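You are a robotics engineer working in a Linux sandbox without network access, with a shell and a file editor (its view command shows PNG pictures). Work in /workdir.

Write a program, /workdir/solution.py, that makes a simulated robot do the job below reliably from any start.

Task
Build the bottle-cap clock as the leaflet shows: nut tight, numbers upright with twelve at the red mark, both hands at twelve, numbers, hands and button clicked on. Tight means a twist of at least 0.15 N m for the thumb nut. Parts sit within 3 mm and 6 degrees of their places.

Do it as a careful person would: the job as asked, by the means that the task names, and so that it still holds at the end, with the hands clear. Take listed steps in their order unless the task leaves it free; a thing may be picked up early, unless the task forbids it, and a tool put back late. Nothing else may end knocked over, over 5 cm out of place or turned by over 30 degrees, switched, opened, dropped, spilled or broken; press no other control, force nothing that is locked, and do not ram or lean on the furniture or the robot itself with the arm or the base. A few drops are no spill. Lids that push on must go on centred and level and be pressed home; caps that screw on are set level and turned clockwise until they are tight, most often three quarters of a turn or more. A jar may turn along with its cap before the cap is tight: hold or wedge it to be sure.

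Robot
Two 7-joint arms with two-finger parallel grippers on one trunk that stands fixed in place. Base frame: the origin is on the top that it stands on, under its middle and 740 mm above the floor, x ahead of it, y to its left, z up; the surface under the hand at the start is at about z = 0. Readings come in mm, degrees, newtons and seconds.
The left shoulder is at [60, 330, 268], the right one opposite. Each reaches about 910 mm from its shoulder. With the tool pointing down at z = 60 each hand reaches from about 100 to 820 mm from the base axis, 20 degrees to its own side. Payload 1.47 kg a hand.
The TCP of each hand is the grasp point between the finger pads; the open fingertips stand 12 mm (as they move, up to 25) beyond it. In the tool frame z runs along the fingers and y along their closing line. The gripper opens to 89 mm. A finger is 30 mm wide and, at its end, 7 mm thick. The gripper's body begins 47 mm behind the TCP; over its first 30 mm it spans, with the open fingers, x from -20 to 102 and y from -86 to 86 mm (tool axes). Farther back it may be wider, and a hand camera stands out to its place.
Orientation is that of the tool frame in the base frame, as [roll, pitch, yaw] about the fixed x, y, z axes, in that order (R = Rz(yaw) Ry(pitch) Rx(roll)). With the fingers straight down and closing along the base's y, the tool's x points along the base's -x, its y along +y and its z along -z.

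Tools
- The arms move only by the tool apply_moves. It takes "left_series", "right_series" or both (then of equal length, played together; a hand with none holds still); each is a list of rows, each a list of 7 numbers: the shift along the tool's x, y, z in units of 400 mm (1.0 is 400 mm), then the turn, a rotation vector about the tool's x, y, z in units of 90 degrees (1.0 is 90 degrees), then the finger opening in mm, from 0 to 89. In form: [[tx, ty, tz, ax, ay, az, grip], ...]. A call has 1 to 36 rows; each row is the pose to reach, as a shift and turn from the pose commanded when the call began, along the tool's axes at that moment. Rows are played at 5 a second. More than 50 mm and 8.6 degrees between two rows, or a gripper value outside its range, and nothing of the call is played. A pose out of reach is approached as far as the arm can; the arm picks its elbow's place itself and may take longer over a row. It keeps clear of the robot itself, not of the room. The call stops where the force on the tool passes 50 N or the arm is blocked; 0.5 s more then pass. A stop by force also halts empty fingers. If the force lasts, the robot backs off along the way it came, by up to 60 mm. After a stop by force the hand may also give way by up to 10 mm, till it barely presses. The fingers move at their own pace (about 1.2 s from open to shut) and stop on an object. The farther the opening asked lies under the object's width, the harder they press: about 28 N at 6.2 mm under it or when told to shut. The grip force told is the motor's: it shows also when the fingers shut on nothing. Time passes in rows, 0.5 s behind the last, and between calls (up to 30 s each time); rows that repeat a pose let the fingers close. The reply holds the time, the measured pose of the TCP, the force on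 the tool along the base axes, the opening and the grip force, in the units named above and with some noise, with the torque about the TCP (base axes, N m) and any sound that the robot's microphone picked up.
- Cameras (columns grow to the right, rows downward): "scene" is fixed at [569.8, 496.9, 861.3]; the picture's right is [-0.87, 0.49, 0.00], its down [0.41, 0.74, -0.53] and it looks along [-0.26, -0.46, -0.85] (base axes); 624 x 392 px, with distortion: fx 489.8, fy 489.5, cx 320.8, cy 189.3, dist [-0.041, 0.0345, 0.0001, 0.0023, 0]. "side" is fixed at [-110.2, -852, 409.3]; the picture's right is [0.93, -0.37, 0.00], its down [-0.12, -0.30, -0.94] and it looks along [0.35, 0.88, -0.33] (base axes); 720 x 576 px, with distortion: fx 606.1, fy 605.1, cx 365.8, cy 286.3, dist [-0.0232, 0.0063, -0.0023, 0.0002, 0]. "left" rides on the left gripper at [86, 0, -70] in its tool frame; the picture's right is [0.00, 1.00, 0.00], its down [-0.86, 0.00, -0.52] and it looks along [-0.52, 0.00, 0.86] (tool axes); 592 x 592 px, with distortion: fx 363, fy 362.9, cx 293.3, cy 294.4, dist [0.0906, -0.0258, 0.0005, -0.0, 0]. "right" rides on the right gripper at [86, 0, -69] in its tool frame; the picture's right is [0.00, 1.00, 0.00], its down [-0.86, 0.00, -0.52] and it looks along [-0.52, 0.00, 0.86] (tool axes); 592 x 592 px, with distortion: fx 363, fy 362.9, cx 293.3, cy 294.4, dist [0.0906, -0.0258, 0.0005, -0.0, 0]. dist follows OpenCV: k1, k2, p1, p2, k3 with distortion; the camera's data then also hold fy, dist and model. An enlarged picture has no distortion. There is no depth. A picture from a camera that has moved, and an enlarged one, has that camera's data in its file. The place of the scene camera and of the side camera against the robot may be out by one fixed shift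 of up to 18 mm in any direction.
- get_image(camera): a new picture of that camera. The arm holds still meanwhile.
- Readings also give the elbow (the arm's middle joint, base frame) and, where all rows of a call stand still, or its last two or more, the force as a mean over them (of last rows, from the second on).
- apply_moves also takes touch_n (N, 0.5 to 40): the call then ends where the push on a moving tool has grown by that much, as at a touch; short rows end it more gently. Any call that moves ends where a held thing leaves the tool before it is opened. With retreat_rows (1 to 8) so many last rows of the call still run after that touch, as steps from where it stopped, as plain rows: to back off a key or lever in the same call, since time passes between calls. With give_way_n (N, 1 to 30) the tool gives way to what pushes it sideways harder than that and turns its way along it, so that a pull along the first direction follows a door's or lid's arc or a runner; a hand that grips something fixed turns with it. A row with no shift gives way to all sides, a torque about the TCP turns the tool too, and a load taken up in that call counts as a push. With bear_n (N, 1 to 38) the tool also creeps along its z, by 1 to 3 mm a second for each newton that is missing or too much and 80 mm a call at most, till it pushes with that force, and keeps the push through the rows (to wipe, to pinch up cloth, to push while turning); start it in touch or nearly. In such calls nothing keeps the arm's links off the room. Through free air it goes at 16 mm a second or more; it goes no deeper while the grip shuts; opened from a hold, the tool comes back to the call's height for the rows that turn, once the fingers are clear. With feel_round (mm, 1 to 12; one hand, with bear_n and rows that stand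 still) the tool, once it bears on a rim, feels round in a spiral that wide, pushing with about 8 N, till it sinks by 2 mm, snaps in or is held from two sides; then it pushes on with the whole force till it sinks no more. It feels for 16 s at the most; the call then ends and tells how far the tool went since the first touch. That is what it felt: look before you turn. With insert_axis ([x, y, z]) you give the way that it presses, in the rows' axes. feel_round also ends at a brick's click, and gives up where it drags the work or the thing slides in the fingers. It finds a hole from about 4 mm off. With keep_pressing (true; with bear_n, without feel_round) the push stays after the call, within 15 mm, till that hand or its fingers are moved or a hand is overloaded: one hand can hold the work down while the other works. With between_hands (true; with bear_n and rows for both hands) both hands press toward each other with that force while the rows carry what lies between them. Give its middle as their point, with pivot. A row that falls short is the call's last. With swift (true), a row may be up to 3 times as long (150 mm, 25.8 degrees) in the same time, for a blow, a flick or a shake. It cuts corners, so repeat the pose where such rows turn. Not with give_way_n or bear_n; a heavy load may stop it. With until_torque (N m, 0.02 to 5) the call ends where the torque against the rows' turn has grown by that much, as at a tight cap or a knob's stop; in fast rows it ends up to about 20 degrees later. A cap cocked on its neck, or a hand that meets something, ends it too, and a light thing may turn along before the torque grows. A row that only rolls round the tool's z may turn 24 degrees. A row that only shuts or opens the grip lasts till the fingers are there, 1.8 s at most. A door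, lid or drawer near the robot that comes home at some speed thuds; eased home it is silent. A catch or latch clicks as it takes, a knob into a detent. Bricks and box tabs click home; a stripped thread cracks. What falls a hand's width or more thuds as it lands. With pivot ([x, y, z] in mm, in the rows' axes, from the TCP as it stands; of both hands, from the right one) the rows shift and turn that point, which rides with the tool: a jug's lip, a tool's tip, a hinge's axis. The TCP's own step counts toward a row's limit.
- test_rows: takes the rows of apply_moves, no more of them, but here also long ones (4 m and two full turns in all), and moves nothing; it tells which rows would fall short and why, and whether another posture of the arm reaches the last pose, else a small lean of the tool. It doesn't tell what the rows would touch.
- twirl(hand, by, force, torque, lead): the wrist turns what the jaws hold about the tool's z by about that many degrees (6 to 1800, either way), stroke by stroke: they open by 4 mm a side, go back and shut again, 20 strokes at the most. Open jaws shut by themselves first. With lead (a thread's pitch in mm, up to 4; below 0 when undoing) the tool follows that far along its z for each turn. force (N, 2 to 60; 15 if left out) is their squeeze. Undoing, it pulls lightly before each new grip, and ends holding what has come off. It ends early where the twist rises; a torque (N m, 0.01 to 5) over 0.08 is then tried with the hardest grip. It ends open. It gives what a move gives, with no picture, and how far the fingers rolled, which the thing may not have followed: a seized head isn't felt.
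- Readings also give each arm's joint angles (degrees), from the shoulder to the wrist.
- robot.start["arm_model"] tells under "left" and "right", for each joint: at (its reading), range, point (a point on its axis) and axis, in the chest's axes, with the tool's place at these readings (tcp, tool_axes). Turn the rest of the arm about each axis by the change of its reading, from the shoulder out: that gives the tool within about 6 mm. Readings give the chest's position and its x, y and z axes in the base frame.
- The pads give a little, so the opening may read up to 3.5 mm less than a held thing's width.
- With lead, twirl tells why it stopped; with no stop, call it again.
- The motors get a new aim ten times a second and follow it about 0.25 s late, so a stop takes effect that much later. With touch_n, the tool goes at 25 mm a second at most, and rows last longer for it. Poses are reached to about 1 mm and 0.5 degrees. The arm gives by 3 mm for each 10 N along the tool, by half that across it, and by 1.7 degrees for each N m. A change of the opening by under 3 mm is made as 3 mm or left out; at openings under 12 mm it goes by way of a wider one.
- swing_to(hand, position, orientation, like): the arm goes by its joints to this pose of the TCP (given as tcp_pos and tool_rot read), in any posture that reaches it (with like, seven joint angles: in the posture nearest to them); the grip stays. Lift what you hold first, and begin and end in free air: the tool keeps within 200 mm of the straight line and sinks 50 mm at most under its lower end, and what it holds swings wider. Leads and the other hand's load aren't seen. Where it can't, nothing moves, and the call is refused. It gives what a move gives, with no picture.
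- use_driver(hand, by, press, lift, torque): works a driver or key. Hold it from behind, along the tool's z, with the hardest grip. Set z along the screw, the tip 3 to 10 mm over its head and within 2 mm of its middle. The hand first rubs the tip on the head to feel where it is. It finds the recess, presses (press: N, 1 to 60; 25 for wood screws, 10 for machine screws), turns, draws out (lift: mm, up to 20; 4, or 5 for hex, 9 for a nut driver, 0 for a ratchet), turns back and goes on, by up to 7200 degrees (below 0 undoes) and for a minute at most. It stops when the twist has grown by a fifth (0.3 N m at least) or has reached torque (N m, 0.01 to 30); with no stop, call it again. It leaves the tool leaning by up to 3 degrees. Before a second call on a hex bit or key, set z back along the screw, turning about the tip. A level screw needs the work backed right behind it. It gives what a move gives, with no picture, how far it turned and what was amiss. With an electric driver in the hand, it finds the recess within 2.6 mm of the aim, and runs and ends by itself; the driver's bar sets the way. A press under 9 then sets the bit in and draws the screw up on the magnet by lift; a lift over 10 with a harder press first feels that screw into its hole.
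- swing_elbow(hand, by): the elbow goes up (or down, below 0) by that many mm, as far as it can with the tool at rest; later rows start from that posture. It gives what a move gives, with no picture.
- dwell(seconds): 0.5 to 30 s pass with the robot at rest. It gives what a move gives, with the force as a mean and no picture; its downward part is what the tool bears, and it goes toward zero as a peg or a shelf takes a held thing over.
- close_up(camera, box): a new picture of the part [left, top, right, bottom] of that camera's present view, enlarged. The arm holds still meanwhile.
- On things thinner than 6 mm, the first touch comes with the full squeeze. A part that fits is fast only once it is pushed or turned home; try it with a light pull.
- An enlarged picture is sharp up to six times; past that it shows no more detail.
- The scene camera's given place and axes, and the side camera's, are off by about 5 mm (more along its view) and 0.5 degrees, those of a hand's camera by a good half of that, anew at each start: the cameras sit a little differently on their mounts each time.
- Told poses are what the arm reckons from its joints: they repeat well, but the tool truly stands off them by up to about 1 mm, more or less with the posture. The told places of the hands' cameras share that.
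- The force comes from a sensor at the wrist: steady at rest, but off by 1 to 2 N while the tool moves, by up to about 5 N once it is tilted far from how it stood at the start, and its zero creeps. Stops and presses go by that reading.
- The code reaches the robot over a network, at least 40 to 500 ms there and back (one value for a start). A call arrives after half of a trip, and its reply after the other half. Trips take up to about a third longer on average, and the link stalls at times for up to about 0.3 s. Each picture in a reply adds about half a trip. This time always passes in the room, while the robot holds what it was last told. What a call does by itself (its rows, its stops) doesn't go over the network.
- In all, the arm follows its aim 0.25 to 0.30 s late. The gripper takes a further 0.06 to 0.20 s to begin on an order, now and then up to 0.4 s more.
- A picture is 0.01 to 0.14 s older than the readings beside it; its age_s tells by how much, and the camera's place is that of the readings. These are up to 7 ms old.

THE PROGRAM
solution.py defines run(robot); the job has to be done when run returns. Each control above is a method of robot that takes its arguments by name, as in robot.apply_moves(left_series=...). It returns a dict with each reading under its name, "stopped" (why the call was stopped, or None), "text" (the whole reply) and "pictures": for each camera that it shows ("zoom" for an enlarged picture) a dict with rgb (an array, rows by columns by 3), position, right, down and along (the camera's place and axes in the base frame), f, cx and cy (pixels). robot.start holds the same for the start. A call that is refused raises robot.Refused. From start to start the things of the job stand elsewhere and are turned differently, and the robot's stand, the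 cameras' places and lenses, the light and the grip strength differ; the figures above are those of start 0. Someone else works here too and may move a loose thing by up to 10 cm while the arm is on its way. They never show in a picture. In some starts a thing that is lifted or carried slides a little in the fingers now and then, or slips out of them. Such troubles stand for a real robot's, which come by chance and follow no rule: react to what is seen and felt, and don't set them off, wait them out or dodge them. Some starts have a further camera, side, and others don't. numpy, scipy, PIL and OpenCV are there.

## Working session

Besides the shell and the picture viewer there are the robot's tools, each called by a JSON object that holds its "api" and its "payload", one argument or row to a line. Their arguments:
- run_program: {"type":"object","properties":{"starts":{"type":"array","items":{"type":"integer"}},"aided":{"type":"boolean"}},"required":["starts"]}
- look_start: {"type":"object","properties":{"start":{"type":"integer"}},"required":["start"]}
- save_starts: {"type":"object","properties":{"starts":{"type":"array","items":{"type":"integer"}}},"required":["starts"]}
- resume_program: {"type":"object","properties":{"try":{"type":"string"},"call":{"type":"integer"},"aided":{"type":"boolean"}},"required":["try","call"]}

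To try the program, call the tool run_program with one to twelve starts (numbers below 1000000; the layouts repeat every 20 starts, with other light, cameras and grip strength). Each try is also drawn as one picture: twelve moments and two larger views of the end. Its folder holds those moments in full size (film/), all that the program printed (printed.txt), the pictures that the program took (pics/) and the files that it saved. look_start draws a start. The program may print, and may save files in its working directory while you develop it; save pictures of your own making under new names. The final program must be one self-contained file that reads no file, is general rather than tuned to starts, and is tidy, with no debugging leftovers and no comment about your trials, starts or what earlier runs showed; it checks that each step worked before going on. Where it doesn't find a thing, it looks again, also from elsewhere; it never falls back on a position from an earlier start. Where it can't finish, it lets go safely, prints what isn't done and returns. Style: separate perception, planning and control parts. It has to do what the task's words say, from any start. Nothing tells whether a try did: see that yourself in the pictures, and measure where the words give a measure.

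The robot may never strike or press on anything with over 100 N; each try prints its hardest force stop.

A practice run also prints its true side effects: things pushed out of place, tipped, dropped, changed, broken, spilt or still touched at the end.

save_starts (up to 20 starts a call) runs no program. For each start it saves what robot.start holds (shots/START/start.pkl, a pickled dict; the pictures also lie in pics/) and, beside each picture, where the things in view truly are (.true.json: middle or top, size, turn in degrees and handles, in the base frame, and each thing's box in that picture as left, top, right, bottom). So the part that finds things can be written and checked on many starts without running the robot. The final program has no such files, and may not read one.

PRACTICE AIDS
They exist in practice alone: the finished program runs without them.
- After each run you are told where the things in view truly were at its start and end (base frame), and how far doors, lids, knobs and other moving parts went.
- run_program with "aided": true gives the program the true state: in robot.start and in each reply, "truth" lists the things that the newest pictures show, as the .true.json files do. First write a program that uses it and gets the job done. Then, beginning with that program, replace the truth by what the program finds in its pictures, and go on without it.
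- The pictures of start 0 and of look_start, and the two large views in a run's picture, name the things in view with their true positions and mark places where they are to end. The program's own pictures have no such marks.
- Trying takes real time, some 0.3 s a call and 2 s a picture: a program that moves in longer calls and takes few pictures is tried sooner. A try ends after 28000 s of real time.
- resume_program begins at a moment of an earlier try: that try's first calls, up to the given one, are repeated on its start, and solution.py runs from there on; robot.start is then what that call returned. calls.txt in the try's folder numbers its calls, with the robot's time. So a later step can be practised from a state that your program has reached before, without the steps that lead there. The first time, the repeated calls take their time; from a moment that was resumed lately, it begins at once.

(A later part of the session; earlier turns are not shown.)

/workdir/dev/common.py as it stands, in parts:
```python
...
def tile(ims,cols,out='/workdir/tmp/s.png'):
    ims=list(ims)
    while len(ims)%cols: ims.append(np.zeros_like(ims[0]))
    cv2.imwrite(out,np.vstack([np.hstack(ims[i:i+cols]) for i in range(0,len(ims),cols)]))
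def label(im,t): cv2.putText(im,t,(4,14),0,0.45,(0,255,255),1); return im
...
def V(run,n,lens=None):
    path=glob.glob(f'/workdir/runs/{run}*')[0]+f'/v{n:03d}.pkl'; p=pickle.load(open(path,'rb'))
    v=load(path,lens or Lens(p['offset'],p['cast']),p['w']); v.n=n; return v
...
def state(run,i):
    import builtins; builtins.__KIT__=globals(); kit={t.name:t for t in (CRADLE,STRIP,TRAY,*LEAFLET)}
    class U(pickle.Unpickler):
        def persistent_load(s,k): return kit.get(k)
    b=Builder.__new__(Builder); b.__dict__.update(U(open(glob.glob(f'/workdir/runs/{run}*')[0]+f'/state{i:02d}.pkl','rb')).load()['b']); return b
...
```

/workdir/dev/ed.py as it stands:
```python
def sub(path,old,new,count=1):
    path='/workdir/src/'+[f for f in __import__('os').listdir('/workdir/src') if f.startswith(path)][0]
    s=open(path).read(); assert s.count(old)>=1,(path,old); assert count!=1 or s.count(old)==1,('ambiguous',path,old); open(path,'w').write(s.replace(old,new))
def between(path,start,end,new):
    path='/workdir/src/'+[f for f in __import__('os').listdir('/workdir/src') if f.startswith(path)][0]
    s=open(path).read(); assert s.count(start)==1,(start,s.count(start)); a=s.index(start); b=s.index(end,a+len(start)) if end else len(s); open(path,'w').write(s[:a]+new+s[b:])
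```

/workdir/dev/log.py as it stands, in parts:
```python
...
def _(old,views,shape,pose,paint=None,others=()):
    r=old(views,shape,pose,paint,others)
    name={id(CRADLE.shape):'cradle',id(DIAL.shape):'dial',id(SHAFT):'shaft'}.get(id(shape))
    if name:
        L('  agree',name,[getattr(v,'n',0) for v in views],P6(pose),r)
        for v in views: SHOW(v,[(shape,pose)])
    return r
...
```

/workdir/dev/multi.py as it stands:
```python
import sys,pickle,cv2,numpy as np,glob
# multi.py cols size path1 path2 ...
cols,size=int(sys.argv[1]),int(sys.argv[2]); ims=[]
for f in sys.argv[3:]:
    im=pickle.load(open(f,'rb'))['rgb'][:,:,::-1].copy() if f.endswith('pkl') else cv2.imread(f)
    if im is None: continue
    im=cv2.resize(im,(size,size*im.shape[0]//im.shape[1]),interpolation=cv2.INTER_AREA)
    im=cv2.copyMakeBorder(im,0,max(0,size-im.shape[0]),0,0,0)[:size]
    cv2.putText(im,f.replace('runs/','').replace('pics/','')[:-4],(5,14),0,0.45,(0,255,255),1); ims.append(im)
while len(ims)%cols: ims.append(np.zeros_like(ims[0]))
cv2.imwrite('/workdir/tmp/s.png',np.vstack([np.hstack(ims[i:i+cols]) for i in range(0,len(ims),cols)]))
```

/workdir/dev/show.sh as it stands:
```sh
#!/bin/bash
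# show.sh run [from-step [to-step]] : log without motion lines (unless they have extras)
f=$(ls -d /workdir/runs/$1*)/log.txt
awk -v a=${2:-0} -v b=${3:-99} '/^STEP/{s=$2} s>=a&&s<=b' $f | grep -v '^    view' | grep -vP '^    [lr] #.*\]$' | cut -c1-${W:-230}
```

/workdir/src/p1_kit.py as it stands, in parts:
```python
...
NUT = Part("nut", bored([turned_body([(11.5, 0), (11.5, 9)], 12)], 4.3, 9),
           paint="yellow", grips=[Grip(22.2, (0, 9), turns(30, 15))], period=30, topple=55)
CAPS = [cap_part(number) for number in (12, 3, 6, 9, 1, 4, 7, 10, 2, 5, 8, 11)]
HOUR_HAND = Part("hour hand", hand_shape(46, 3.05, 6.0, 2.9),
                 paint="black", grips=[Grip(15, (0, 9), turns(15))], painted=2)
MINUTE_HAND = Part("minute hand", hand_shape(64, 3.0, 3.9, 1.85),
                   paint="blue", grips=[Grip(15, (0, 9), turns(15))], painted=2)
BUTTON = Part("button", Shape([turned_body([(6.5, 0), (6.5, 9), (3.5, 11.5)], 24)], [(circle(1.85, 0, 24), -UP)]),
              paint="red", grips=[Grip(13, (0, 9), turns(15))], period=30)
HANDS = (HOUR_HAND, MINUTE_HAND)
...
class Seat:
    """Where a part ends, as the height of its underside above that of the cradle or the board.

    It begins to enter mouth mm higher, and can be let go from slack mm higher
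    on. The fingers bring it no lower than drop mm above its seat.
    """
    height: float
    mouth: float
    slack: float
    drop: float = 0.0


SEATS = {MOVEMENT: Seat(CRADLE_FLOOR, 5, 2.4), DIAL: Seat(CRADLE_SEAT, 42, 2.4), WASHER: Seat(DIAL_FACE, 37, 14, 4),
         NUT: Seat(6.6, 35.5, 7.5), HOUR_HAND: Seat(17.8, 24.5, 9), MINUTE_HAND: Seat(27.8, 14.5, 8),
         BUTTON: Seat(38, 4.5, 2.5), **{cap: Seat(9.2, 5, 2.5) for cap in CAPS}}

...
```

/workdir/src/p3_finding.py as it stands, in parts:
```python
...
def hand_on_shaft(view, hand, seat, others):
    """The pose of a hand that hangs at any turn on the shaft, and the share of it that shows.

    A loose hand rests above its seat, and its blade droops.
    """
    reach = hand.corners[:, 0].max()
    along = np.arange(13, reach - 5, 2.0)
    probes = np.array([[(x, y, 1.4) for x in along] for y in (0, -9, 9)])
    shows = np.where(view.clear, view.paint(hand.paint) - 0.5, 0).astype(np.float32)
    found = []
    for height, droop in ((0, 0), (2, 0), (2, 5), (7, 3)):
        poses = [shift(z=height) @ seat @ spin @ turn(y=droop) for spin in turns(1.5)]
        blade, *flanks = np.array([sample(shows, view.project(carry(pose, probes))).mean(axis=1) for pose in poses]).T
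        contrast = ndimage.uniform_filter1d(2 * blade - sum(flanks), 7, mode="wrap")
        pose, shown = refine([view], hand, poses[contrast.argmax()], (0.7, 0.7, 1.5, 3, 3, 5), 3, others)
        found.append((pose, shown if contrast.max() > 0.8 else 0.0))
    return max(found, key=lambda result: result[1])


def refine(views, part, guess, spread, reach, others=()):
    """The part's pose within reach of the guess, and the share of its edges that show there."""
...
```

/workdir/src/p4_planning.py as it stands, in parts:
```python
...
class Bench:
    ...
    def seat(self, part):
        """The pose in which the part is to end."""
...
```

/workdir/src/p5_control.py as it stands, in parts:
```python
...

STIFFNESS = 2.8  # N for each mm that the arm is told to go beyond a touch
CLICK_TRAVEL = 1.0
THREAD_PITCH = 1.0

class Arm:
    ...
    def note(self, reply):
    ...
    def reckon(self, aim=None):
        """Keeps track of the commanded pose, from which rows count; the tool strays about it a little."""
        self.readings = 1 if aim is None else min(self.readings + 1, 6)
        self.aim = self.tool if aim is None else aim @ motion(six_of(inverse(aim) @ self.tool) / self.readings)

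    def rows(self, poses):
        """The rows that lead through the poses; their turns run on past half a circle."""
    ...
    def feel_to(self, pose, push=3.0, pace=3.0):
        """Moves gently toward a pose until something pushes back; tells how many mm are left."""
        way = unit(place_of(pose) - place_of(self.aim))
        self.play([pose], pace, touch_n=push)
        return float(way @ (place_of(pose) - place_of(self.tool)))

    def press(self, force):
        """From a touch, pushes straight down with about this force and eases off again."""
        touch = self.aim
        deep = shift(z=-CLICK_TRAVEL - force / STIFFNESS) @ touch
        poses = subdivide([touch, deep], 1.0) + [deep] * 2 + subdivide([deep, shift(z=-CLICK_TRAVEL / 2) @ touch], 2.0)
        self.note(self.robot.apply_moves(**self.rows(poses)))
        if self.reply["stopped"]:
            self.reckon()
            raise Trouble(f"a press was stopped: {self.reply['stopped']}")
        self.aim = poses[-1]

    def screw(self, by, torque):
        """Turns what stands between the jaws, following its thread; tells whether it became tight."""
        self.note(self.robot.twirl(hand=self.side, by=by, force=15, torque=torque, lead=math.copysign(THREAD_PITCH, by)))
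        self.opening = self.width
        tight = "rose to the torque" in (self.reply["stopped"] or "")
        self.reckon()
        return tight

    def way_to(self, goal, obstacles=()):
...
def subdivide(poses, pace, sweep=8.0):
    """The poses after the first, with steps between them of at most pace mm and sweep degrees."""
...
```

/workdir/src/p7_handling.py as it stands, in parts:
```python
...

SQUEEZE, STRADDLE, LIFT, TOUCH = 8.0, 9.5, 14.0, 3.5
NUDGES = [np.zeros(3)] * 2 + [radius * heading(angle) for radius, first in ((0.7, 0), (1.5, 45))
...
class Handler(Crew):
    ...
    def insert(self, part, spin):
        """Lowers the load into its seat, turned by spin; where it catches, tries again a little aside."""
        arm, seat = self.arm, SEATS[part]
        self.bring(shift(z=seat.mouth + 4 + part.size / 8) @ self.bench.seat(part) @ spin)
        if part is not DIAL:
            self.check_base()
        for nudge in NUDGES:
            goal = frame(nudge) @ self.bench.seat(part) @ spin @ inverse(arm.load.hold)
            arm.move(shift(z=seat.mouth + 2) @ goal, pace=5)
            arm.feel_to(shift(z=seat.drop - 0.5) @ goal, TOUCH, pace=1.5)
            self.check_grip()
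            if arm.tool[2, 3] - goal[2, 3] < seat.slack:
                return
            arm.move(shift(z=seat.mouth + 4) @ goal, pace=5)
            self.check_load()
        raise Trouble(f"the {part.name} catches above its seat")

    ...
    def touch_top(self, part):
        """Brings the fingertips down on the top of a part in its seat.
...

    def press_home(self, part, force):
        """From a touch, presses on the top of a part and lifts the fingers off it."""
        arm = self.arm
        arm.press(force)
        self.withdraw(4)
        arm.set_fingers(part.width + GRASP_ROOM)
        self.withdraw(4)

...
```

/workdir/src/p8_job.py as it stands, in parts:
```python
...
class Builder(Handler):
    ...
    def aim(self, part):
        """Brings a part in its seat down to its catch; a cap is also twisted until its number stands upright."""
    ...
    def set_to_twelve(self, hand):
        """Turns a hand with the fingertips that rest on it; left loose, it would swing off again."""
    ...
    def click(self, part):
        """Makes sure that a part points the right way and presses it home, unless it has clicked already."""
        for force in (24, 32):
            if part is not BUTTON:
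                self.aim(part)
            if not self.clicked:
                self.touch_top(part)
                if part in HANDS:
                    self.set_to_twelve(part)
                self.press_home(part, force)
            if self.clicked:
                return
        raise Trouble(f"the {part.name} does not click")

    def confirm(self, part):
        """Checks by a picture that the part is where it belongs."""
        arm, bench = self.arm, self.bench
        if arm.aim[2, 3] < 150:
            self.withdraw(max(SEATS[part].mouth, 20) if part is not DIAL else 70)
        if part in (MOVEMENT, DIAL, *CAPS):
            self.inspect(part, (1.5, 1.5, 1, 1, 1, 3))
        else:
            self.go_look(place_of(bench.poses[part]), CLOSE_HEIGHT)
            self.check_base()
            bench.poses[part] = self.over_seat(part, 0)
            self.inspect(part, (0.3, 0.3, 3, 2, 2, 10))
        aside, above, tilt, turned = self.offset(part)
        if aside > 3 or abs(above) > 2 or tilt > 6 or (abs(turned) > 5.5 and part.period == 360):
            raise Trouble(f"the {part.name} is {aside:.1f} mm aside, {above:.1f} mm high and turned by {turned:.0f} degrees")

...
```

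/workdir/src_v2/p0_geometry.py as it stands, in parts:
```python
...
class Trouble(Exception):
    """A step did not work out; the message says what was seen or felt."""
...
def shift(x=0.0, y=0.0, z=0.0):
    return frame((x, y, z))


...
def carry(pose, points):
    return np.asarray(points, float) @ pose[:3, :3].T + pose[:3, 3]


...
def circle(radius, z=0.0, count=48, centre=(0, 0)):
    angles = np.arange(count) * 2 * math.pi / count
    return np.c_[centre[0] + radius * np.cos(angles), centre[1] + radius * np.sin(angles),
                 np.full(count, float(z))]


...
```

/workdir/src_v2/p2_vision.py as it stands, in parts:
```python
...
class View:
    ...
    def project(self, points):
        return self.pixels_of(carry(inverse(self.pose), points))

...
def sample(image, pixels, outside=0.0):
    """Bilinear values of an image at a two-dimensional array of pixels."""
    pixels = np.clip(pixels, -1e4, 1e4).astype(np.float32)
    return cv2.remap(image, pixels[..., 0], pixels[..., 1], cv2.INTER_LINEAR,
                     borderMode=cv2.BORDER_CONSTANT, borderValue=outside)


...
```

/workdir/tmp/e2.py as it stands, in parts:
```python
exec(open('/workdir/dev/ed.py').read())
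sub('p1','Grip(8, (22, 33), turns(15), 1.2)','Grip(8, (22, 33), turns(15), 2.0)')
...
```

```bash
cd /workdir && python3 - <<'EOF'
exec(open('dev/ed.py').read())
between('p5','    def press(self, force):','    def screw(self','''    def press(self, force):
        """From a touch, pushes down harder and harder until it clicks or has this force, and eases off again."""
        touch, unloaded = self.aim, self.force[2]
        for _ in range(6):
            missing = force - (self.force[2] - unloaded)
            if self.clicked or missing < 2:
                break
            self.bear(shift(z=-min(missing, 15) / STIFFNESS - 0.5) @ self.aim, 1.0)
        self.bear(shift(z=-0.5) @ touch, 3.0)

    def bear(self, pose, pace):
        """Commands a pose against something that holds the tool back."""
        self.note(self.robot.apply_moves(**self.rows(subdivide([self.aim, pose], pace) + [pose] * 2)))
        self.aim = pose
        if self.reply["stopped"]:
            self.reckon()
            raise Trouble(f"a press was stopped: {self.reply['stopped']}")

''')
sub('p5','CLICK_TRAVEL = 1.0\n','')
sub('p5','STIFFNESS = 2.8  # N for each mm that the arm is told to go beyond a touch','STIFFNESS = 3.3  # N at most for each mm that the arm is told to go beyond a touch')
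sub('p3','''        contrast = ndimage.uniform_filter1d(2 * blade - sum(flanks), 7, mode="wrap")
        pose, shown = refine([view], hand, poses[contrast.argmax()], (0.7, 0.7, 1.5, 3, 3, 5), 3, others)
        found.append((pose, shown if contrast.max() > 0.8 else 0.0))
''','''        guess = poses[ndimage.uniform_filter1d(2 * blade - sum(flanks), 7, mode="wrap").argmax()]
        pose, shown = refine([view], hand, guess, (0.7, 0.7, 1.5, 3, 3, 5), 3, others)
        in_view = sample(view.clear.astype(np.float32), view.project(carry(pose, probes[:1]))).mean()
        found.append((pose, shown if in_view > 0.6 else 0.0))
''')
sub('p1','''    on. The fingers bring it no lower than drop mm above its seat.
    """''','''    on. The fingers bring it no lower than drop mm above its seat, and with a
    push of so many N at most.
    """''')
sub('p1','''    drop: float = 0.0


SEATS''','''    drop: float = 0.0
    push: float = 3.5


SEATS''')
sub('p1','''         NUT: Seat(6.6, 35.5, 7.5), HOUR_HAND: Seat(17.8, 24.5, 9), MINUTE_HAND: Seat(27.8, 14.5, 8),
         BUTTON: Seat(38, 4.5, 2.5), **{cap: Seat(9.2, 5, 2.5) for cap in CAPS}}''','''         NUT: Seat(6.6, 35.5, 7.5), HOUR_HAND: Seat(17.8, 24.5, 9, push=6), MINUTE_HAND: Seat(27.8, 14.5, 10.5, push=6),
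         BUTTON: Seat(38, 4.5, 2.5), **{cap: Seat(9.2, 5, 2.5) for cap in CAPS}}''')
sub('p7','arm.feel_to(shift(z=seat.drop - 0.5) @ goal, TOUCH, pace=1.5)','arm.feel_to(shift(z=seat.drop - 0.5) @ goal, seat.push, pace=1.5)')
between('p8','        for force in (24, 32):','    def confirm(self','''        if part is not BUTTON:
            self.aim(part)
        if not self.clicked:
            self.touch_top(part)
            if part in HANDS:
                self.set_to_twelve(part)
            self.press_home(part)
        if not self.clicked:
            raise Trouble(f"the {part.name} does not click")

''')
sub('p7','def press_home(self, part, force):','def press_home(self, part):')
sub('p7','        arm.press(force)\n','        arm.press(CLICK_FORCE)\n')
sub('p7','SQUEEZE, STRADDLE, LIFT, TOUCH = 8.0, 9.5, 14.0, 3.5','SQUEEZE, STRADDLE, LIFT = 8.0, 9.5, 14.0\nTOUCH, CLICK_FORCE = 3.5, 32.0')
EOF
python3 dev/t_hand.py 031 025 | awk '{print $(NF-2)}' | sort | head -8 | tr '\n' ' '; W=200 dev/show.sh 031_start63 5 6 | grep -v -E "offset|agree" | head -70
```

```text
0.76 0.76 0.77 0.77 0.77 0.77 0.77 0.77 STEP 5 nut after call 222 real 255
  plan nut R grasp [479.0, -61.1, 31.4, 4.1, 12.7] to [500.4, -26.6, 30.9, 34.6, 50.0] part [508.15, -21.28, 5.55, 51.77, 30.0] room 8.0 hold [-13.43, -0.0, 23.49] cpu 1.81
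 > take nut
  refine nut v [66] [462.16, -64.89, 11.2, 97.24, 90.18] d [-0.28, 0.79, 0.16, -0.29, 0.28, 0.2] shown 0.97
 > check_load
  held nut v 67 [507.9, -21.19, 26.76, 50.86, 29.67] tool d [0.53, -0.63, -0.58, -0.45, 0.17, 0.96] shown 0.87
 > set_down
 > locate nut [510.0, -20.0, 9.45]
    cannot play [502.17, -8.65, 95.95, -55.42, 180.0] right hand would fall short: row 6: joint 6, 7 at its end (1 is at the shoulder); short by 3.0 mm and 5.0 degrees; another posture of the arm reac
    cannot play [502.17, -8.65, 95.95, -55.42, 180.0] right hand would fall short: row 8: joint 6, 7 at its end (1 is at the shoulder); short by 4.0 mm and 7.0 degrees; another posture of the arm reac
    cannot play [502.17, -8.65, 95.95, -55.42, 180.0] right hand would fall short: row 6: joint 6, 7 at its end (1 is at the shoulder); short by 3.0 mm and 6.0 degrees; another posture of the arm reac
    cannot play [502.17, -8.65, 95.95, -55.42, 180.0] right hand would fall short: row 8: joint 6, 7 at its end (1 is at the shoulder); short by 5.0 mm and 8.0 degrees; another posture of the arm reac
    cannot play [502.17, -8.65, 95.95, -55.42, 180.0] right hand would fall short: row 6: joint 6, 7 at its end (1 is at the shoulder); short by 4.0 mm and 8.0 degrees; another posture of the arm reac
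    cannot play [502.17, -8.65, 95.95, -55.42, 180.0] right hand would fall short: row 8: joint 6, 7 at its end (1 is at the shoulder); short by 5.0 mm and 9.0 degrees; another posture of the arm reac
    cannot play [523.02, -38.88, 95.95, -55.42, 180.0] right hand would fall short: row 6: joint 6, 7 at its end (1 is at the shoulder); short by 3.0 mm and 8.0 degrees; another posture of the arm rea
    cannot play [523.02, -38.88, 95.95, -55.42, 180.0] right hand would fall short: row 8: joint 6, 7 at its end (1 is at the shoulder); short by 8.0 mm and 10.0 degrees; another posture of the arm re
    cannot play [523.02, -38.88, 95.95, -55.42, 180.0] right hand would fall short: row 6: joint 6, 7 at its end (1 is at the shoulder); short by 3.0 mm and 8.0 degrees; another posture of the arm rea
    cannot play [523.02, -38.88, 95.95, -55.42, 180.0] right hand would fall short: row 8: joint 6, 7 at its end (1 is at the shoulder); short by 8.0 mm and 10.0 degrees; another posture of the arm re
    cannot play [523.02, -38.88, 95.95, -55.42, 180.0] right hand would fall short: row 6: joint 6, 7 at its end (1 is at the shoulder); short by 4.0 mm and 10.0 degrees; another posture of the arm re
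    cannot play [523.02, -38.88, 95.95, -55.42, 180.0] right hand would fall short: row 7: joint 6, 7 at its end (1 is at the shoulder); short by 2.0 mm and 4.0 degrees; another posture of the arm rea
    cannot play [490.12, 35.89, 95.95, -70.42, 180.0] right hand would fall short: row 6: joint 6, 7 at its end (1 is at the shoulder); short by 6.0 mm and 8.0 degrees; another posture of the arm reac
    cannot play [490.12, 35.89, 95.95, -70.42, 180.0] right hand would fall short: row 7: joint 6, 7 at its end (1 is at the shoulder); short by 2.0 mm and 3.0 degrees; another posture of the arm reac
    cannot play [490.12, 35.89, 95.95, -70.42, 180.0] right hand would fall short: row 6: joint 6, 7 at its end (1 is at the shoulder); short by 7.0 mm and 8.0 degrees; another posture of the arm reac
    cannot play [490.12, 35.89, 95.95, -70.42, 180.0] right hand would fall short: row 7: joint 6, 7 at its end (1 is at the shoulder); short by 2.0 mm and 4.0 degrees; another posture of the arm reac
    cannot play [490.12, 35.89, 95.95, -70.42, 180.0] right hand would fall short: row 5: joint 6, 7 at its end (1 is at the shoulder); short by 3.0 mm and 3.0 degrees; another posture of the arm reac
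    cannot play [490.12, 35.89, 95.95, -70.42, 180.0] right hand would fall short: row 7: joint 6, 7 at its end (1 is at the shoulder); short by 3.0 mm and 5.0 degrees; another posture of the arm reac
    cannot play [515.15, -27.47, 96.57, -55.42, 165.0] right hand would fall short: row 6: joint 6, 7 at its end (1 is at the shoulder); short by 1.0 mm and 3.0 degrees; another posture of the arm rea
    cannot play [515.15, -27.47, 96.57, -55.42, 165.0] right hand would fall short: row 8: joint 6, 7 at its end (1 is at the shoulder); short by 3.0 mm and 4.0 degrees; another posture of the arm rea
    cannot play [515.15, -27.47, 96.57, -55.42, 165.0] right hand would fall short: row 6: joint 6, 7 at its end (1 is at the shoulder); short by 2.0 mm and 4.0 degrees; another posture of the arm rea
    cannot play [515.15, -27.47, 96.57, -55.42, 165.0] right hand would fall short: row 8: joint 6, 7 at its end (1 is at the shoulder); short by 3.0 mm and 5.0 degrees; another posture of the arm rea
    cannot play [515.15, -27.47, 96.57, -55.42, 165.0] right hand would fall short: row 6: joint 6, 7 at its end (1 is at the shoulder); short by 2.0 mm and 7.0 degrees; another posture of the arm rea
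    cannot play [515.15, -27.47, 96.57, -55.42, 165.0] right hand would fall short: row 8: joint 6, 7 at its end (1 is at the shoulder); short by 4.0 mm and 6.0 degrees; another posture of the arm rea
    cannot play [498.03, 13.64, 89.43, -70.42, 165.0] right hand would fall short: row 6: joint 6, 7 at its end (1 is at the shoulder); short by 5.0 mm and 9.0 degrees; another posture of the arm reac
    cannot play [498.03, 13.64, 89.43, -70.42, 165.0] right hand would fall short: row 7: joint 6, 7 at its end (1 is at the shoulder); short by 2.0 mm and 5.0 degrees; another posture of the arm reac
    cannot play [498.03, 13.64, 89.43, -70.42, 165.0] right hand would fall short: row 5: joint 6, 7 at its end (1 is at the shoulder); short by 2.0 mm and 3.0 degrees; another posture of the arm reac
    cannot play [498.03, 13.64, 89.43, -70.42, 165.0] right hand would fall short: row 7: joint 6, 7 at its end (1 is at the shoulder); short by 2.0 mm and 6.0 degrees; another posture of the arm reac
    cannot play [498.03, 13.64, 89.43, -70.42, 165.0] right hand would fall short: row 5: joint 6, 7 at its end (1 is at the shoulder); short by 3.0 mm and 4.0 degrees; another posture of the arm reac
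    cannot play [498.03, 13.64, 89.43, -70.42, 165.0] right hand would fall short: row 7: joint 6, 7 at its end (1 is at the shoulder); short by 3.0 mm and 7.0 degrees; another posture of the arm reac
    cannot play [535.28, -56.67, 87.07, -55.42, 165.0] right hand would fall short: row 8: joint 6, 7 at its end (1 is at the shoulder); short by 7.0 mm and 7.0 degrees; another posture of the arm rea
    cannot play [535.28, -56.67, 87.07, -55.42, 165.0] right hand would fall short: row 6: joint 6, 7 at its end (1 is at the shoulder); short by 4.0 mm and 7.0 degrees; another posture of the arm rea
    cannot play [535.28, -56.67, 87.07, -55.42, 165.0] right hand would fall short: row 8: joint 6, 7 at its end (1 is at the shoulder); short by 8.0 mm and 8.0 degrees; another posture of the arm rea
    cannot play [535.28, -56.67, 87.07, -55.42, 165.0] right hand would fall short: row 6: joint 6, 7 at its end (1 is at the shoulder); short by 5.0 mm and 9.0 degrees; another posture of the arm rea
    cannot play [535.28, -56.67, 87.07, -55.42, 165.0] right hand would fall short: row 8: joint 6, 7 at its end (1 is at the shoulder); short by 9.0 mm and 10.0 degrees; another posture of the arm re
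    cannot play [535.28, -56.67, 87.07, -55.42, 165.0] right hand would fall short: row 5: joint 6, 7 at its end (1 is at the shoulder); short by 3.0 mm and 6.0 degrees; another posture of the arm rea
    cannot play [518.19, -23.89, 96.57, -25.42, 165.0] right hand would fall short: row 7: joint 6, 7 at its end (1 is at the shoulder); short by 10.0 mm and 5.0 degrees; another posture of the arm re
    cannot play [518.19, -23.89, 96.57, -25.42, 165.0] right hand would fall short: row 7: joint 6, 7 at its end (1 is at the shoulder); short by 12.0 mm and 5.0 degrees; another posture of the arm re
    cannot play [518.19, -23.89, 96.57, -25.42, 165.0] right hand would fall short: row 5: joint 6, 7 at its end (1 is at the shoulder); short by 3.0 mm and 6.0 degrees; another posture of the arm rea
    cannot play [518.19, -23.89, 96.57, -25.42, 165.0] right hand would fall short: row 7: joint 6, 7 at its end (1 is at the shoulder); short by 14.0 mm and 7.0 degrees; another posture of the arm re
    cannot play [518.19, -23.89, 96.57, -25.42, 165.0] right hand would fall short: row 4: joint 6, 7 at its end (1 is at the shoulder); short by 2.0 mm and 3.0 degrees; another posture of the arm rea
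    cannot play [518.19, -23.89, 96.57, -25.42, 165.0] right hand would fall short: row 7: joint 6, 7 at its end (1 is at the shoulder); short by 18.0 mm and 9.0 degrees; another posture of the arm re
    cannot play [510.72, -29.04, 96.57, -85.42, 165.0] right hand would fall short: row 7: joint 6, 7 at its end (1 is at the shoulder); short by 3.0 mm and 10.0 degrees; another posture of the arm re
    cannot play [510.72, -29.04, 96.57, -85.42, 165.0] right hand would fall short: row 8: joint 6, 7 at its end (1 is at the shoulder); short by 0.0 mm and 5.0 degrees; another posture of the arm rea
    cannot play [510.72, -29.04, 96.57, -85.42, 165.0] right hand would fall short: row 6: joint 6, 7 at its end (1 is at the shoulder); short by 3.0 mm and 3.0 degrees; another posture of the arm rea
    cannot play [510.72, -29.04, 96.57, -85.42, 165.0] right hand would fall short: row 8: joint 6, 7 at its end (1 is at the shoulder); short by 1.0 mm and 6.0 degrees; another posture of the arm rea
    cannot play [510.72, -29.04, 96.57, -85.42, 165.0] right hand would fall short: row 6: joint 6, 7 at its end (1 is at the shoulder); short by 2.0 mm and 5.0 degrees; another posture of the arm rea
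    cannot play [510.72, -29.04, 96.57, -85.42, 165.0] right hand would fall short: row 8: joint 6, 7 at its end (1 is at the shoulder); short by 1.0 mm and 7.0 degrees; another posture of the arm rea
  blobs nut [69, 68] [508.81, -20.98, 8.99, 16.2, 179.57] cpu 1.19
  refine nut v [69, 68] [508.8, -21.0, -0.01, 16.24, 0.0] d [0.02, 0.04, -0.01, 0.0, 0.0, 0.04] shown 0.97
  plan nut R grasp [508.8, -21.0, 27.2, 61.2, 0.0] to [344.2, 149.8, 62.0, 45.1, 0.0] part [344.25, 149.75, 34.81, 0.15, 0.03] room 8.0 hold [0.0, -0.0, 27.21] cpu 0.11
 > take nut
  refine nut v [70] [508.87, -20.88, 0.24, 16.07, 0.0] d [0.1, 0.1, 0.26, 0.0, 0.0, -0.17] shown 0.99
 > insert nut
 > check_load
  held nut v 71 [343.63, 149.78, 76.98, 0.09, 0.19] tool d [-0.1, -0.45, 0.26, -0.15, -0.28, 0.08] shown 0.99
    r #306 491.4 [344.9, 149.6, 67.9, 45.1, 0.1] w 22.8 F [-0.1, -0.3, 1.0] stopped in row 25 (right hand): TOUCH
 > tighten
    r #309 553.5 [344.4, 150.1, 65.2, 54.9, 0.7] w 34.8 F [0.0, -0.2, 0.4] fingers rolled: 890.0 strokes: 6
  refine nut v [73] [343.8, 149.44, 38.65, 10.15, 0.08] d [-0.55, -0.17, 0.46, 0.07, -0.09, 10.15] shown 1.0
    r #312 616.1 [344.0, 150.7, 63.2, 54.8, 0.5] w 34.8 F [-0.1, 0.0, 0.9] fingers rolled: 900.0 strokes: 6
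  refine nut v [74] [343.66, 150.23, 35.57, 11.55, 0.21] d [-0.58, 0.73, -1.18, -0.16, -0.01, 1.4] shown 0.98
```

```bash
cd /workdir && sed -i "s/grep -v '^    view' |/grep -v -E '^    view|cannot play|^  offset' |/" dev/show.sh; W=200 dev/show.sh 031_start63 6 6 | head -40;  awk '/^STEP/{s=$2} s==6' runs/031_start63/log.txt | grep -P '^    [lr] #' | head -12 | cut -c1-200
```

```text
STEP 6 cap 12 after call 324 real 424
  plan cap 12 R grasp [176.7, -74.7, 45.6, 77.3, 0.0] to [426.0, 150.6, 59.7, 30.5, 0.0] part [426.03, 150.6, 37.1, 0.48, 0.04] room 8.0 hold [-0.0, -0.0, 22.59] cpu 0.38
 > take cap 12
  refine cap 12 v [77] [176.65, -74.43, 23.13, 45.45, 0.0] d [0.19, 0.22, 0.13, 0.0, 0.0, -1.89] shown 1.0
 > insert cap 12
    r #335 693.7 [225.9, -13.5, 63.2, 64.7, 0.1] w 22.8 F [0.0, -0.4, 0.8] stopped in row 5 (right hand): the held thing left the tool; the commanded pose is now the measured one
PRINT Setback: the right arm was stopped in row 5 (right hand): the held thing left the tool.
 > let_go
 > search cap 12
 > locate cap 12 [219.84, -16.66, 14.0]
  blobs cap 12 [80, 79, 81] None cpu 1.33
  blobs cap 12 [80, 79] None cpu 0.99
 > locate cap 12 [173.06, -24.34, 14.0]
  blobs cap 12 [83, 82] None cpu 0.88
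 > locate cap 12 [217.32, -21.77, 14.0]
  blobs cap 12 [87, 88, 86] None cpu 1.4
  blobs cap 12 [87, 88] None cpu 0.95
 > locate cap 12 [221.05, -15.94, 14.0]
  blobs cap 12 [92, 93, 91] None cpu 1.31
  blobs cap 12 [92, 93] None cpu 0.93
 > locate cap 12 [174.79, -22.96, 14.0]
  blobs cap 12 [95, 96] None cpu 0.89
 > locate cap 12 [223.89, -16.93, 14.0]
  blobs cap 12 [101, 102, 100] None cpu 1.25
  blobs cap 12 [101, 102] None cpu 0.87
 > locate cap 12 [224.55, -12.12, 14.0]
  blobs cap 12 [107, 109, 108] None cpu 1.28
  blobs cap 12 [107, 109] None cpu 0.86
 > locate cap 12 [172.9, -25.96, 14.0]
  blobs cap 12 [112, 111, 110] None cpu 1.17
  blobs cap 12 [112, 111] None cpu 0.88
PRINT Giving up: the cap 12 is nowhere to be seen.
 > let_go
PRINT Not fitted: cap 12, cap 3, cap 6, cap 9, cap 1, cap 4, cap 7, cap 10, cap 2, cap 5, cap 8, cap 11, hour hand, minute hand, button.
real 562.78 calls 473 views 112
    r #328 684.4 [176.8, -74.9, 80.1, 77.4, 0.1] w 39.6 F [-0.1, -0.3, 0.7]
    r #330 686.1 [177.1, -74.3, 57.7, 75.7, 0.1] w 39.6 F [0.1, -0.3, 0.6]
    r #331 687.9 [176.7, -74.6, 45.1, 75.8, 0.1] w 39.6 F [0.0, 0.1, 0.8]
    r #332 690.1 [176.9, -74.5, 45.2, 75.4, 0.1] w 32.0 F [0.1, -0.1, 1.1]
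    r #333 691.5 [176.9, -74.6, 59.5, 75.4, 0.1] w 32.0 F [-0.1, -0.2, 0.7]
    r #335 693.7 [225.9, -13.5, 63.2, 64.7, 0.1] w 22.8 F [0.0, -0.4, 0.8] stopped in row 5 (right hand): the held thing left the tool; the commanded pose is now the measured one
    r #336 695.0 [225.5, -13.7, 63.7, 64.7, 0.1] w 22.8 F [-0.2, -0.1, 0.9]
    r #337 696.2 [225.5, -13.7, 63.6, 64.7, 0.1] w 26.8 F [-0.2, -0.2, 0.7]
    r #338 698.0 [226.1, -13.2, 113.4, 64.7, 0.1] w 26.8 F [0.0, -0.2, 0.8]
    r #340 700.5 [226.3, -13.1, 259.8, 64.7, 0.1] w 26.8 F [0.1, -0.2, 0.7]
    r #341 701.6 [226.3, -12.5, 279.9, 62.5, 0.0] w 26.8 F [0.0, -0.2, 0.6]
    r #342 702.9 [226.4, -12.4, 279.8, 62.5, 0.0] w 26.8 F [0.0, -0.1, 0.8]
```

View /workdir/runs/031_start63/film.png

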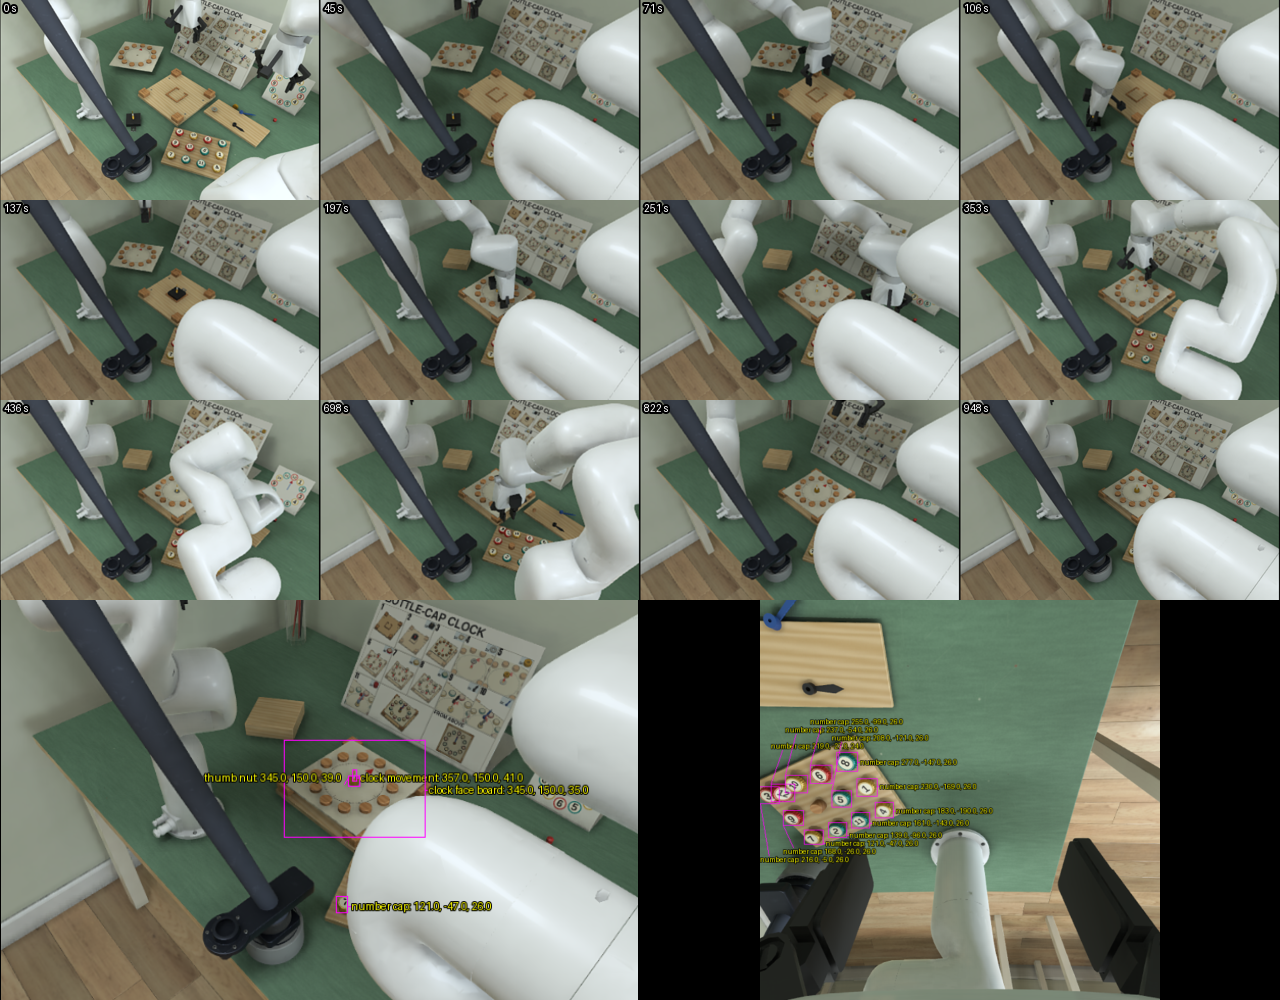

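```bash
cd /workdir && python3 - <<'EOF'
exec(open('dev/common.py').read())
ims=[]
for n in (78,79,80,81,86,87,101,102):
    v=V('031_start63',n); im=np.clip(v.rgb[:,:,::-1]*1.2,0,255).astype(np.uint8)
    b=state('031_start63',6).bench
    for c in CAPS[1:]:
        q=v.project(carry(b.poses[c],circle(10.8,6.7)))
        cv2.polylines(im,[np.round(q).astype(np.int32)],True,(255,0,255),1)
    ims.append(label(cv2.resize(im,(400,400),interpolation=cv2.INTER_AREA),str(n)))
tile(ims,4)
EOF
awk '/^STEP/{s=$2} s==6' runs/031_start63/log.txt | grep -P '^    [lr] #' | awk '{ if (match($0,/F \[[^]]*\]/)) { s=substr($0,RSTART+3,RLENGTH-4); split(s,a,", "); if (a[1]^2+a[2]^2+a[3]^2>6) print } }' | cut -c1-150
```

```text
(no output)
```

View /workdir/tmp/s.png

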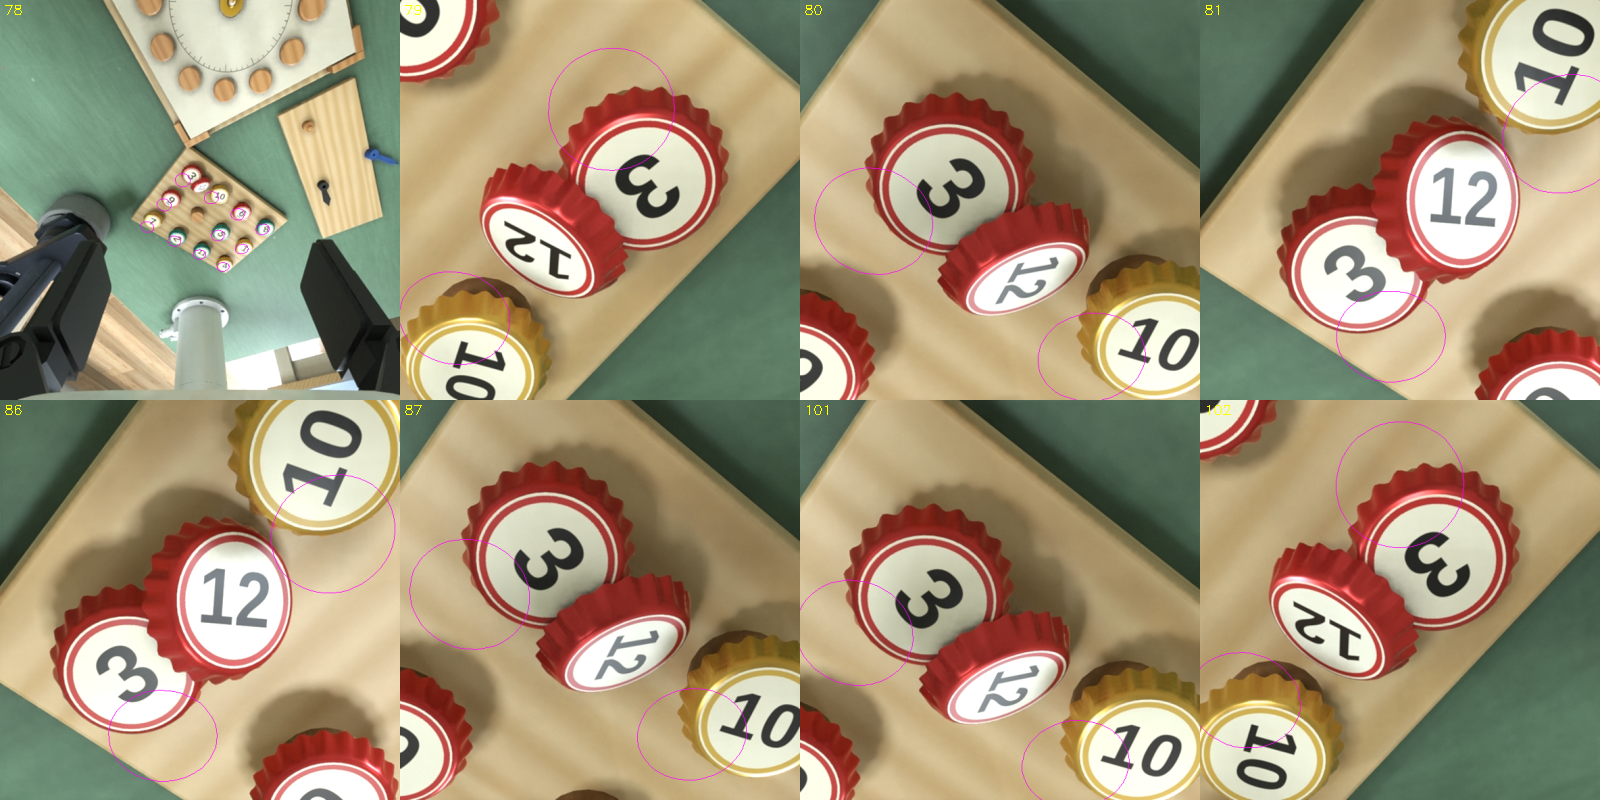

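```bash
cd /workdir && W=200 dev/show.sh 031_start76 2 2 | head -42; awk '/^STEP/{s=$2} s==2' runs/031_start76/log.txt | grep -P '^    [lr] #' | sed -n 8,26p | cut -c1-120
```

```text
STEP 2 board after call 103 real 109
 > search board
  large board [431.46, 433.92, 35.0, 19.29, 0.0]
  agree dial [23, 24] [430.15, 441.34, 35.45, 18.59, 0.33] 0.73
  plan board L grasp [413.9, 361.0, 66.3, -11.4, 0.0] to [302.4, 29.2, 59.4, -30.5, 0.3] part [343.87, 99.81, 28.29, -0.5, 0.31] room 8.0 hold [0.0, -82.0, 30.81] cpu 0.53
 > measure_shaft
  agree cradle [27] [344.92, 100.18, -0.1, -0.6, 0.1] 0.82
  agree shaft [25, 26] [344.27, 100.56, 11.86, -0.13, 0.69] 0.73
 > take board
  agree dial [28] [430.94, 441.75, 35.33, 18.64, 0.0] 0.84
  refine board v [28] [430.94, 441.75, 35.33, 18.64, 0.0] d [0.88, 0.13, -0.12, 0.0, 0.0, 0.05] shown 0.84
 > insert board
 > check_load
  agree dial [29] [344.06, 99.72, 99.49, -0.3, 0.32] 0.86
  agree dial [29] [345.83, 97.91, 100.06, 0.27, 0.78] 0.32
  agree dial [29] [342.0, 100.93, 99.38, -0.6, 0.89] 0.37
  agree dial [29] [344.01, 99.74, 99.29, -0.28, 0.45] 0.87
  agree dial [29] [344.13, 99.7, 99.76, -0.33, 0.14] 0.86
  agree dial [29] [345.31, 98.97, 112.39, -0.95, 8.44] 0.47
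  agree dial [29] [341.89, 97.63, 86.58, -0.44, 9.71] 0.33
  agree dial [29] [345.1, 98.96, 99.06, -0.07, 7.47] 0.36
  agree dial [29] [342.34, 100.53, 99.4, 0.66, 8.53] 0.38
  agree dial [29] [354.26, 92.58, 99.37, -9.03, 0.59] 0.24
  agree dial [29] [332.38, 105.31, 99.34, 8.82, 0.48] 0.22
  held board v 29 [344.06, 99.72, 99.49, -0.3, 0.32] tool d [0.18, -0.09, -0.2, -0.1, 0.01, -0.37] shown 0.86
    l #130 217.0 [303.2, 28.4, 62.0, -30.9, 0.2] w 25.1 F [0.2, -0.4, -1.7] stopped in row 29 (left hand): TOUCH
 > check_load
  agree dial [30] [344.65, 100.42, 73.67, -0.62, 1.08] 0.89
  agree dial [30] [345.93, 99.15, 73.14, 0.4, 2.52] 0.34
  agree dial [30] [342.65, 101.64, 73.54, -0.98, 0.14] 0.36
  agree dial [30] [344.61, 100.45, 73.51, -0.6, 1.16] 0.88
  agree dial [30] [344.69, 100.41, 73.81, -0.64, 1.03] 0.89
  agree dial [30] [346.14, 99.56, 86.65, -1.35, 8.4] 0.51
  agree dial [30] [342.05, 98.75, 60.81, -0.75, 9.19] 0.33
  agree dial [30] [345.92, 99.44, 73.31, -0.6, 6.8] 0.37
  agree dial [30] [343.03, 101.19, 73.39, 0.2, 7.99] 0.41
  agree dial [30] [355.26, 92.95, 73.39, -9.7, 1.34] 0.26
  agree dial [30] [332.78, 106.05, 73.64, 8.77, 1.32] 0.22
  held board v 30 [344.65, 100.42, 73.67, -0.62, 1.08] tool d [0.17, -0.34, 0.13, -0.58, -0.92, -0.17] shown 0.89
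    l #134 228.3 [302.8, 29.3, 62.1, -30.9, 0.9] w 25.1 F [0.7, -0.2, -1.5] stopped in row 30 (left hand): TOUCH
 > check_load
  agree dial [31] [343.65, 100.2, 73.35, -0.54, 1.11] 0.88
    l #124 201.2 [415.4, 361.1, 66.2, -11.4, 0.0] w 25.1 F [-0.2, -0.3, 0.6]
    l #125 202.5 [415.1, 361.0, 80.3, -11.4, 0.1] w 25.1 F [-0.1, -0.1, -1.6]
    l #127 207.4 [303.0, 28.6, 130.5, -30.4, 0.3] w 25.1 F [0.0, -0.4, -1.2]
    l #129 210.5 [302.7, 28.6, 101.7, -30.9, 0.2] w 25.1 F [-0.2, -0.3, -1.2]
    l #130 217.0 [303.2, 28.4, 62.0, -30.9, 0.2] w 25.1 F [0.2, -0.4, -1.7] stopped in row 29 (left hand): TOUCH
    l #131 219.6 [302.9, 29.1, 104.9, -30.9, 0.2] w 25.1 F [0.1, -0.5, -1.4]
    l #133 221.7 [302.2, 28.8, 103.0, -30.9, 0.9] w 25.1 F [0.3, -0.3, -1.4]
    l #134 228.3 [302.8, 29.3, 62.1, -30.9, 0.9] w 25.1 F [0.7, -0.2, -1.5] stopped in row 30 (left hand): TOUCH
    l #135 230.9 [301.9, 28.7, 104.7, -30.9, 0.9] w 25.1 F [-0.2, -0.5, -1.7]
    l #137 233.0 [303.0, 28.8, 102.7, -30.8, 1.9] w 25.1 F [-0.3, -0.3, -1.6]
    l #138 239.7 [303.0, 28.9, 61.6, -30.8, 2.0] w 25.1 F [-0.1, -0.3, -1.1] stopped in row 30 (left hand): TOUCH
    l #139 242.3 [302.5, 28.5, 104.8, -30.8, 1.9] w 25.1 F [-0.1, -0.4, -1.7]
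    l #141 244.3 [302.0, 29.7, 102.8, -30.8, 2.5] w 25.1 F [-0.2, -0.4, -1.5]
    l #142 251.2 [302.5, 29.8, 60.0, -30.9, 3.0] w 25.1 F [-0.6, -0.5, -1.2] stopped in row 30 (left hand): TOUCH
    l #143 252.5 [302.5, 29.9, 60.0, -30.9, 3.1] w 29.4 F [-0.2, -0.5, 0.2]
    l #144 254.3 [301.6, 28.4, 130.4, -31.0, 2.6] w 29.4 F [-0.4, -0.2, 0.2]
    l #146 255.8 [301.6, 28.5, 130.2, -31.0, 2.6] w 29.4 F [-0.4, -0.2, 0.2]
    l #148 257.8 [300.9, 29.1, 259.7, -31.1, 0.3] w 29.4 F [-0.1, -0.3, 0.0]
    l #149 259.0 [301.2, 29.1, 280.2, -51.5, 0.3] w 29.4 F [0.0, -0.6, 0.1]
```

```bash
cd /workdir && sed -i 's/^    if name:$/    if name and not _QUIET[0]:/' dev/log.py; W=200 dev/show.sh 031_start76 2 2 | grep -v "agree dial" | sed -n 14,50p; python3 dev/multi.py 4 400 runs/031_start76/o03[0-7].jpg
```

```text
 > check_load
  held board v 30 [344.65, 100.42, 73.67, -0.62, 1.08] tool d [0.17, -0.34, 0.13, -0.58, -0.92, -0.17] shown 0.89
    l #134 228.3 [302.8, 29.3, 62.1, -30.9, 0.9] w 25.1 F [0.7, -0.2, -1.5] stopped in row 30 (left hand): TOUCH
 > check_load
  held board v 31 [343.65, 100.2, 73.35, -0.54, 1.11] tool d [-0.29, -0.05, 0.01, -0.38, -0.81, -0.08] shown 0.88
    l #138 239.7 [303.0, 28.9, 61.6, -30.8, 2.0] w 25.1 F [-0.1, -0.3, -1.1] stopped in row 30 (left hand): TOUCH
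 > check_load
  held board v 32 [344.25, 100.02, 73.64, -0.33, 0.84] tool d [-0.13, 0.18, 0.2, -0.13, -0.81, -0.1] shown 0.88
    l #142 251.2 [302.5, 29.8, 60.0, -30.9, 3.0] w 25.1 F [-0.6, -0.5, -1.2] stopped in row 30 (left hand): TOUCH
 > confirm board
  refine board v [33] [344.39, 101.13, 30.6, -0.21, 1.12] d [-0.52, -0.11, 1.05, 0.88, 0.38, 0.2] shown 0.84
PRINT Setback: the board is 1.1 mm aside, 2.7 mm high and turned by 0 degrees.
 > let_go
 > confirm board
  refine board v [34] [343.0, 101.02, 30.88, -0.26, 0.93] d [-1.39, -0.11, 0.28, -0.22, 0.13, -0.06] shown 0.87
PRINT Setback: the board is 1.8 mm aside, 3.0 mm high and turned by 0 degrees.
 > let_go
 > confirm board
  refine board v [35] [342.85, 101.13, 30.84, -0.26, 0.93] d [-0.15, 0.11, -0.04, 0.0, -0.01, 0.0] shown 0.87
PRINT Setback: the board is 2.0 mm aside, 2.9 mm high and turned by 0 degrees.
 > let_go
 > confirm board
  refine board v [36] [342.85, 101.19, 30.87, -0.27, 0.93] d [0.01, 0.06, 0.03, -0.01, 0.02, -0.01] shown 0.87
PRINT Setback: the board is 2.0 mm aside, 3.0 mm high and turned by 0 degrees.
 > let_go
 > confirm board
  refine board v [37] [343.08, 100.95, 30.82, -0.27, 0.92] d [0.23, -0.24, -0.04, 0.0, -0.03, -0.0] shown 0.87
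PRINT Setback: the board is 1.7 mm aside, 2.9 mm high and turned by 0 degrees.
 > let_go
 > confirm board
  refine board v [38] [342.87, 101.32, 30.84, -0.27, 0.91] d [-0.22, 0.37, 0.02, -0.01, 0.01, 0.0] shown 0.87
PRINT Setback: the board is 2.1 mm aside, 2.9 mm high and turned by 0 degrees.
 > let_go
 > confirm board
  refine board v [39] [342.99, 100.89, 30.77, -0.25, 0.92] d [0.13, -0.42, -0.07, 0.0, 0.01, 0.01] shown 0.87
PRINT Setback: the board is 1.7 mm aside, 2.9 mm high and turned by 0 degrees.
 > let_go
```

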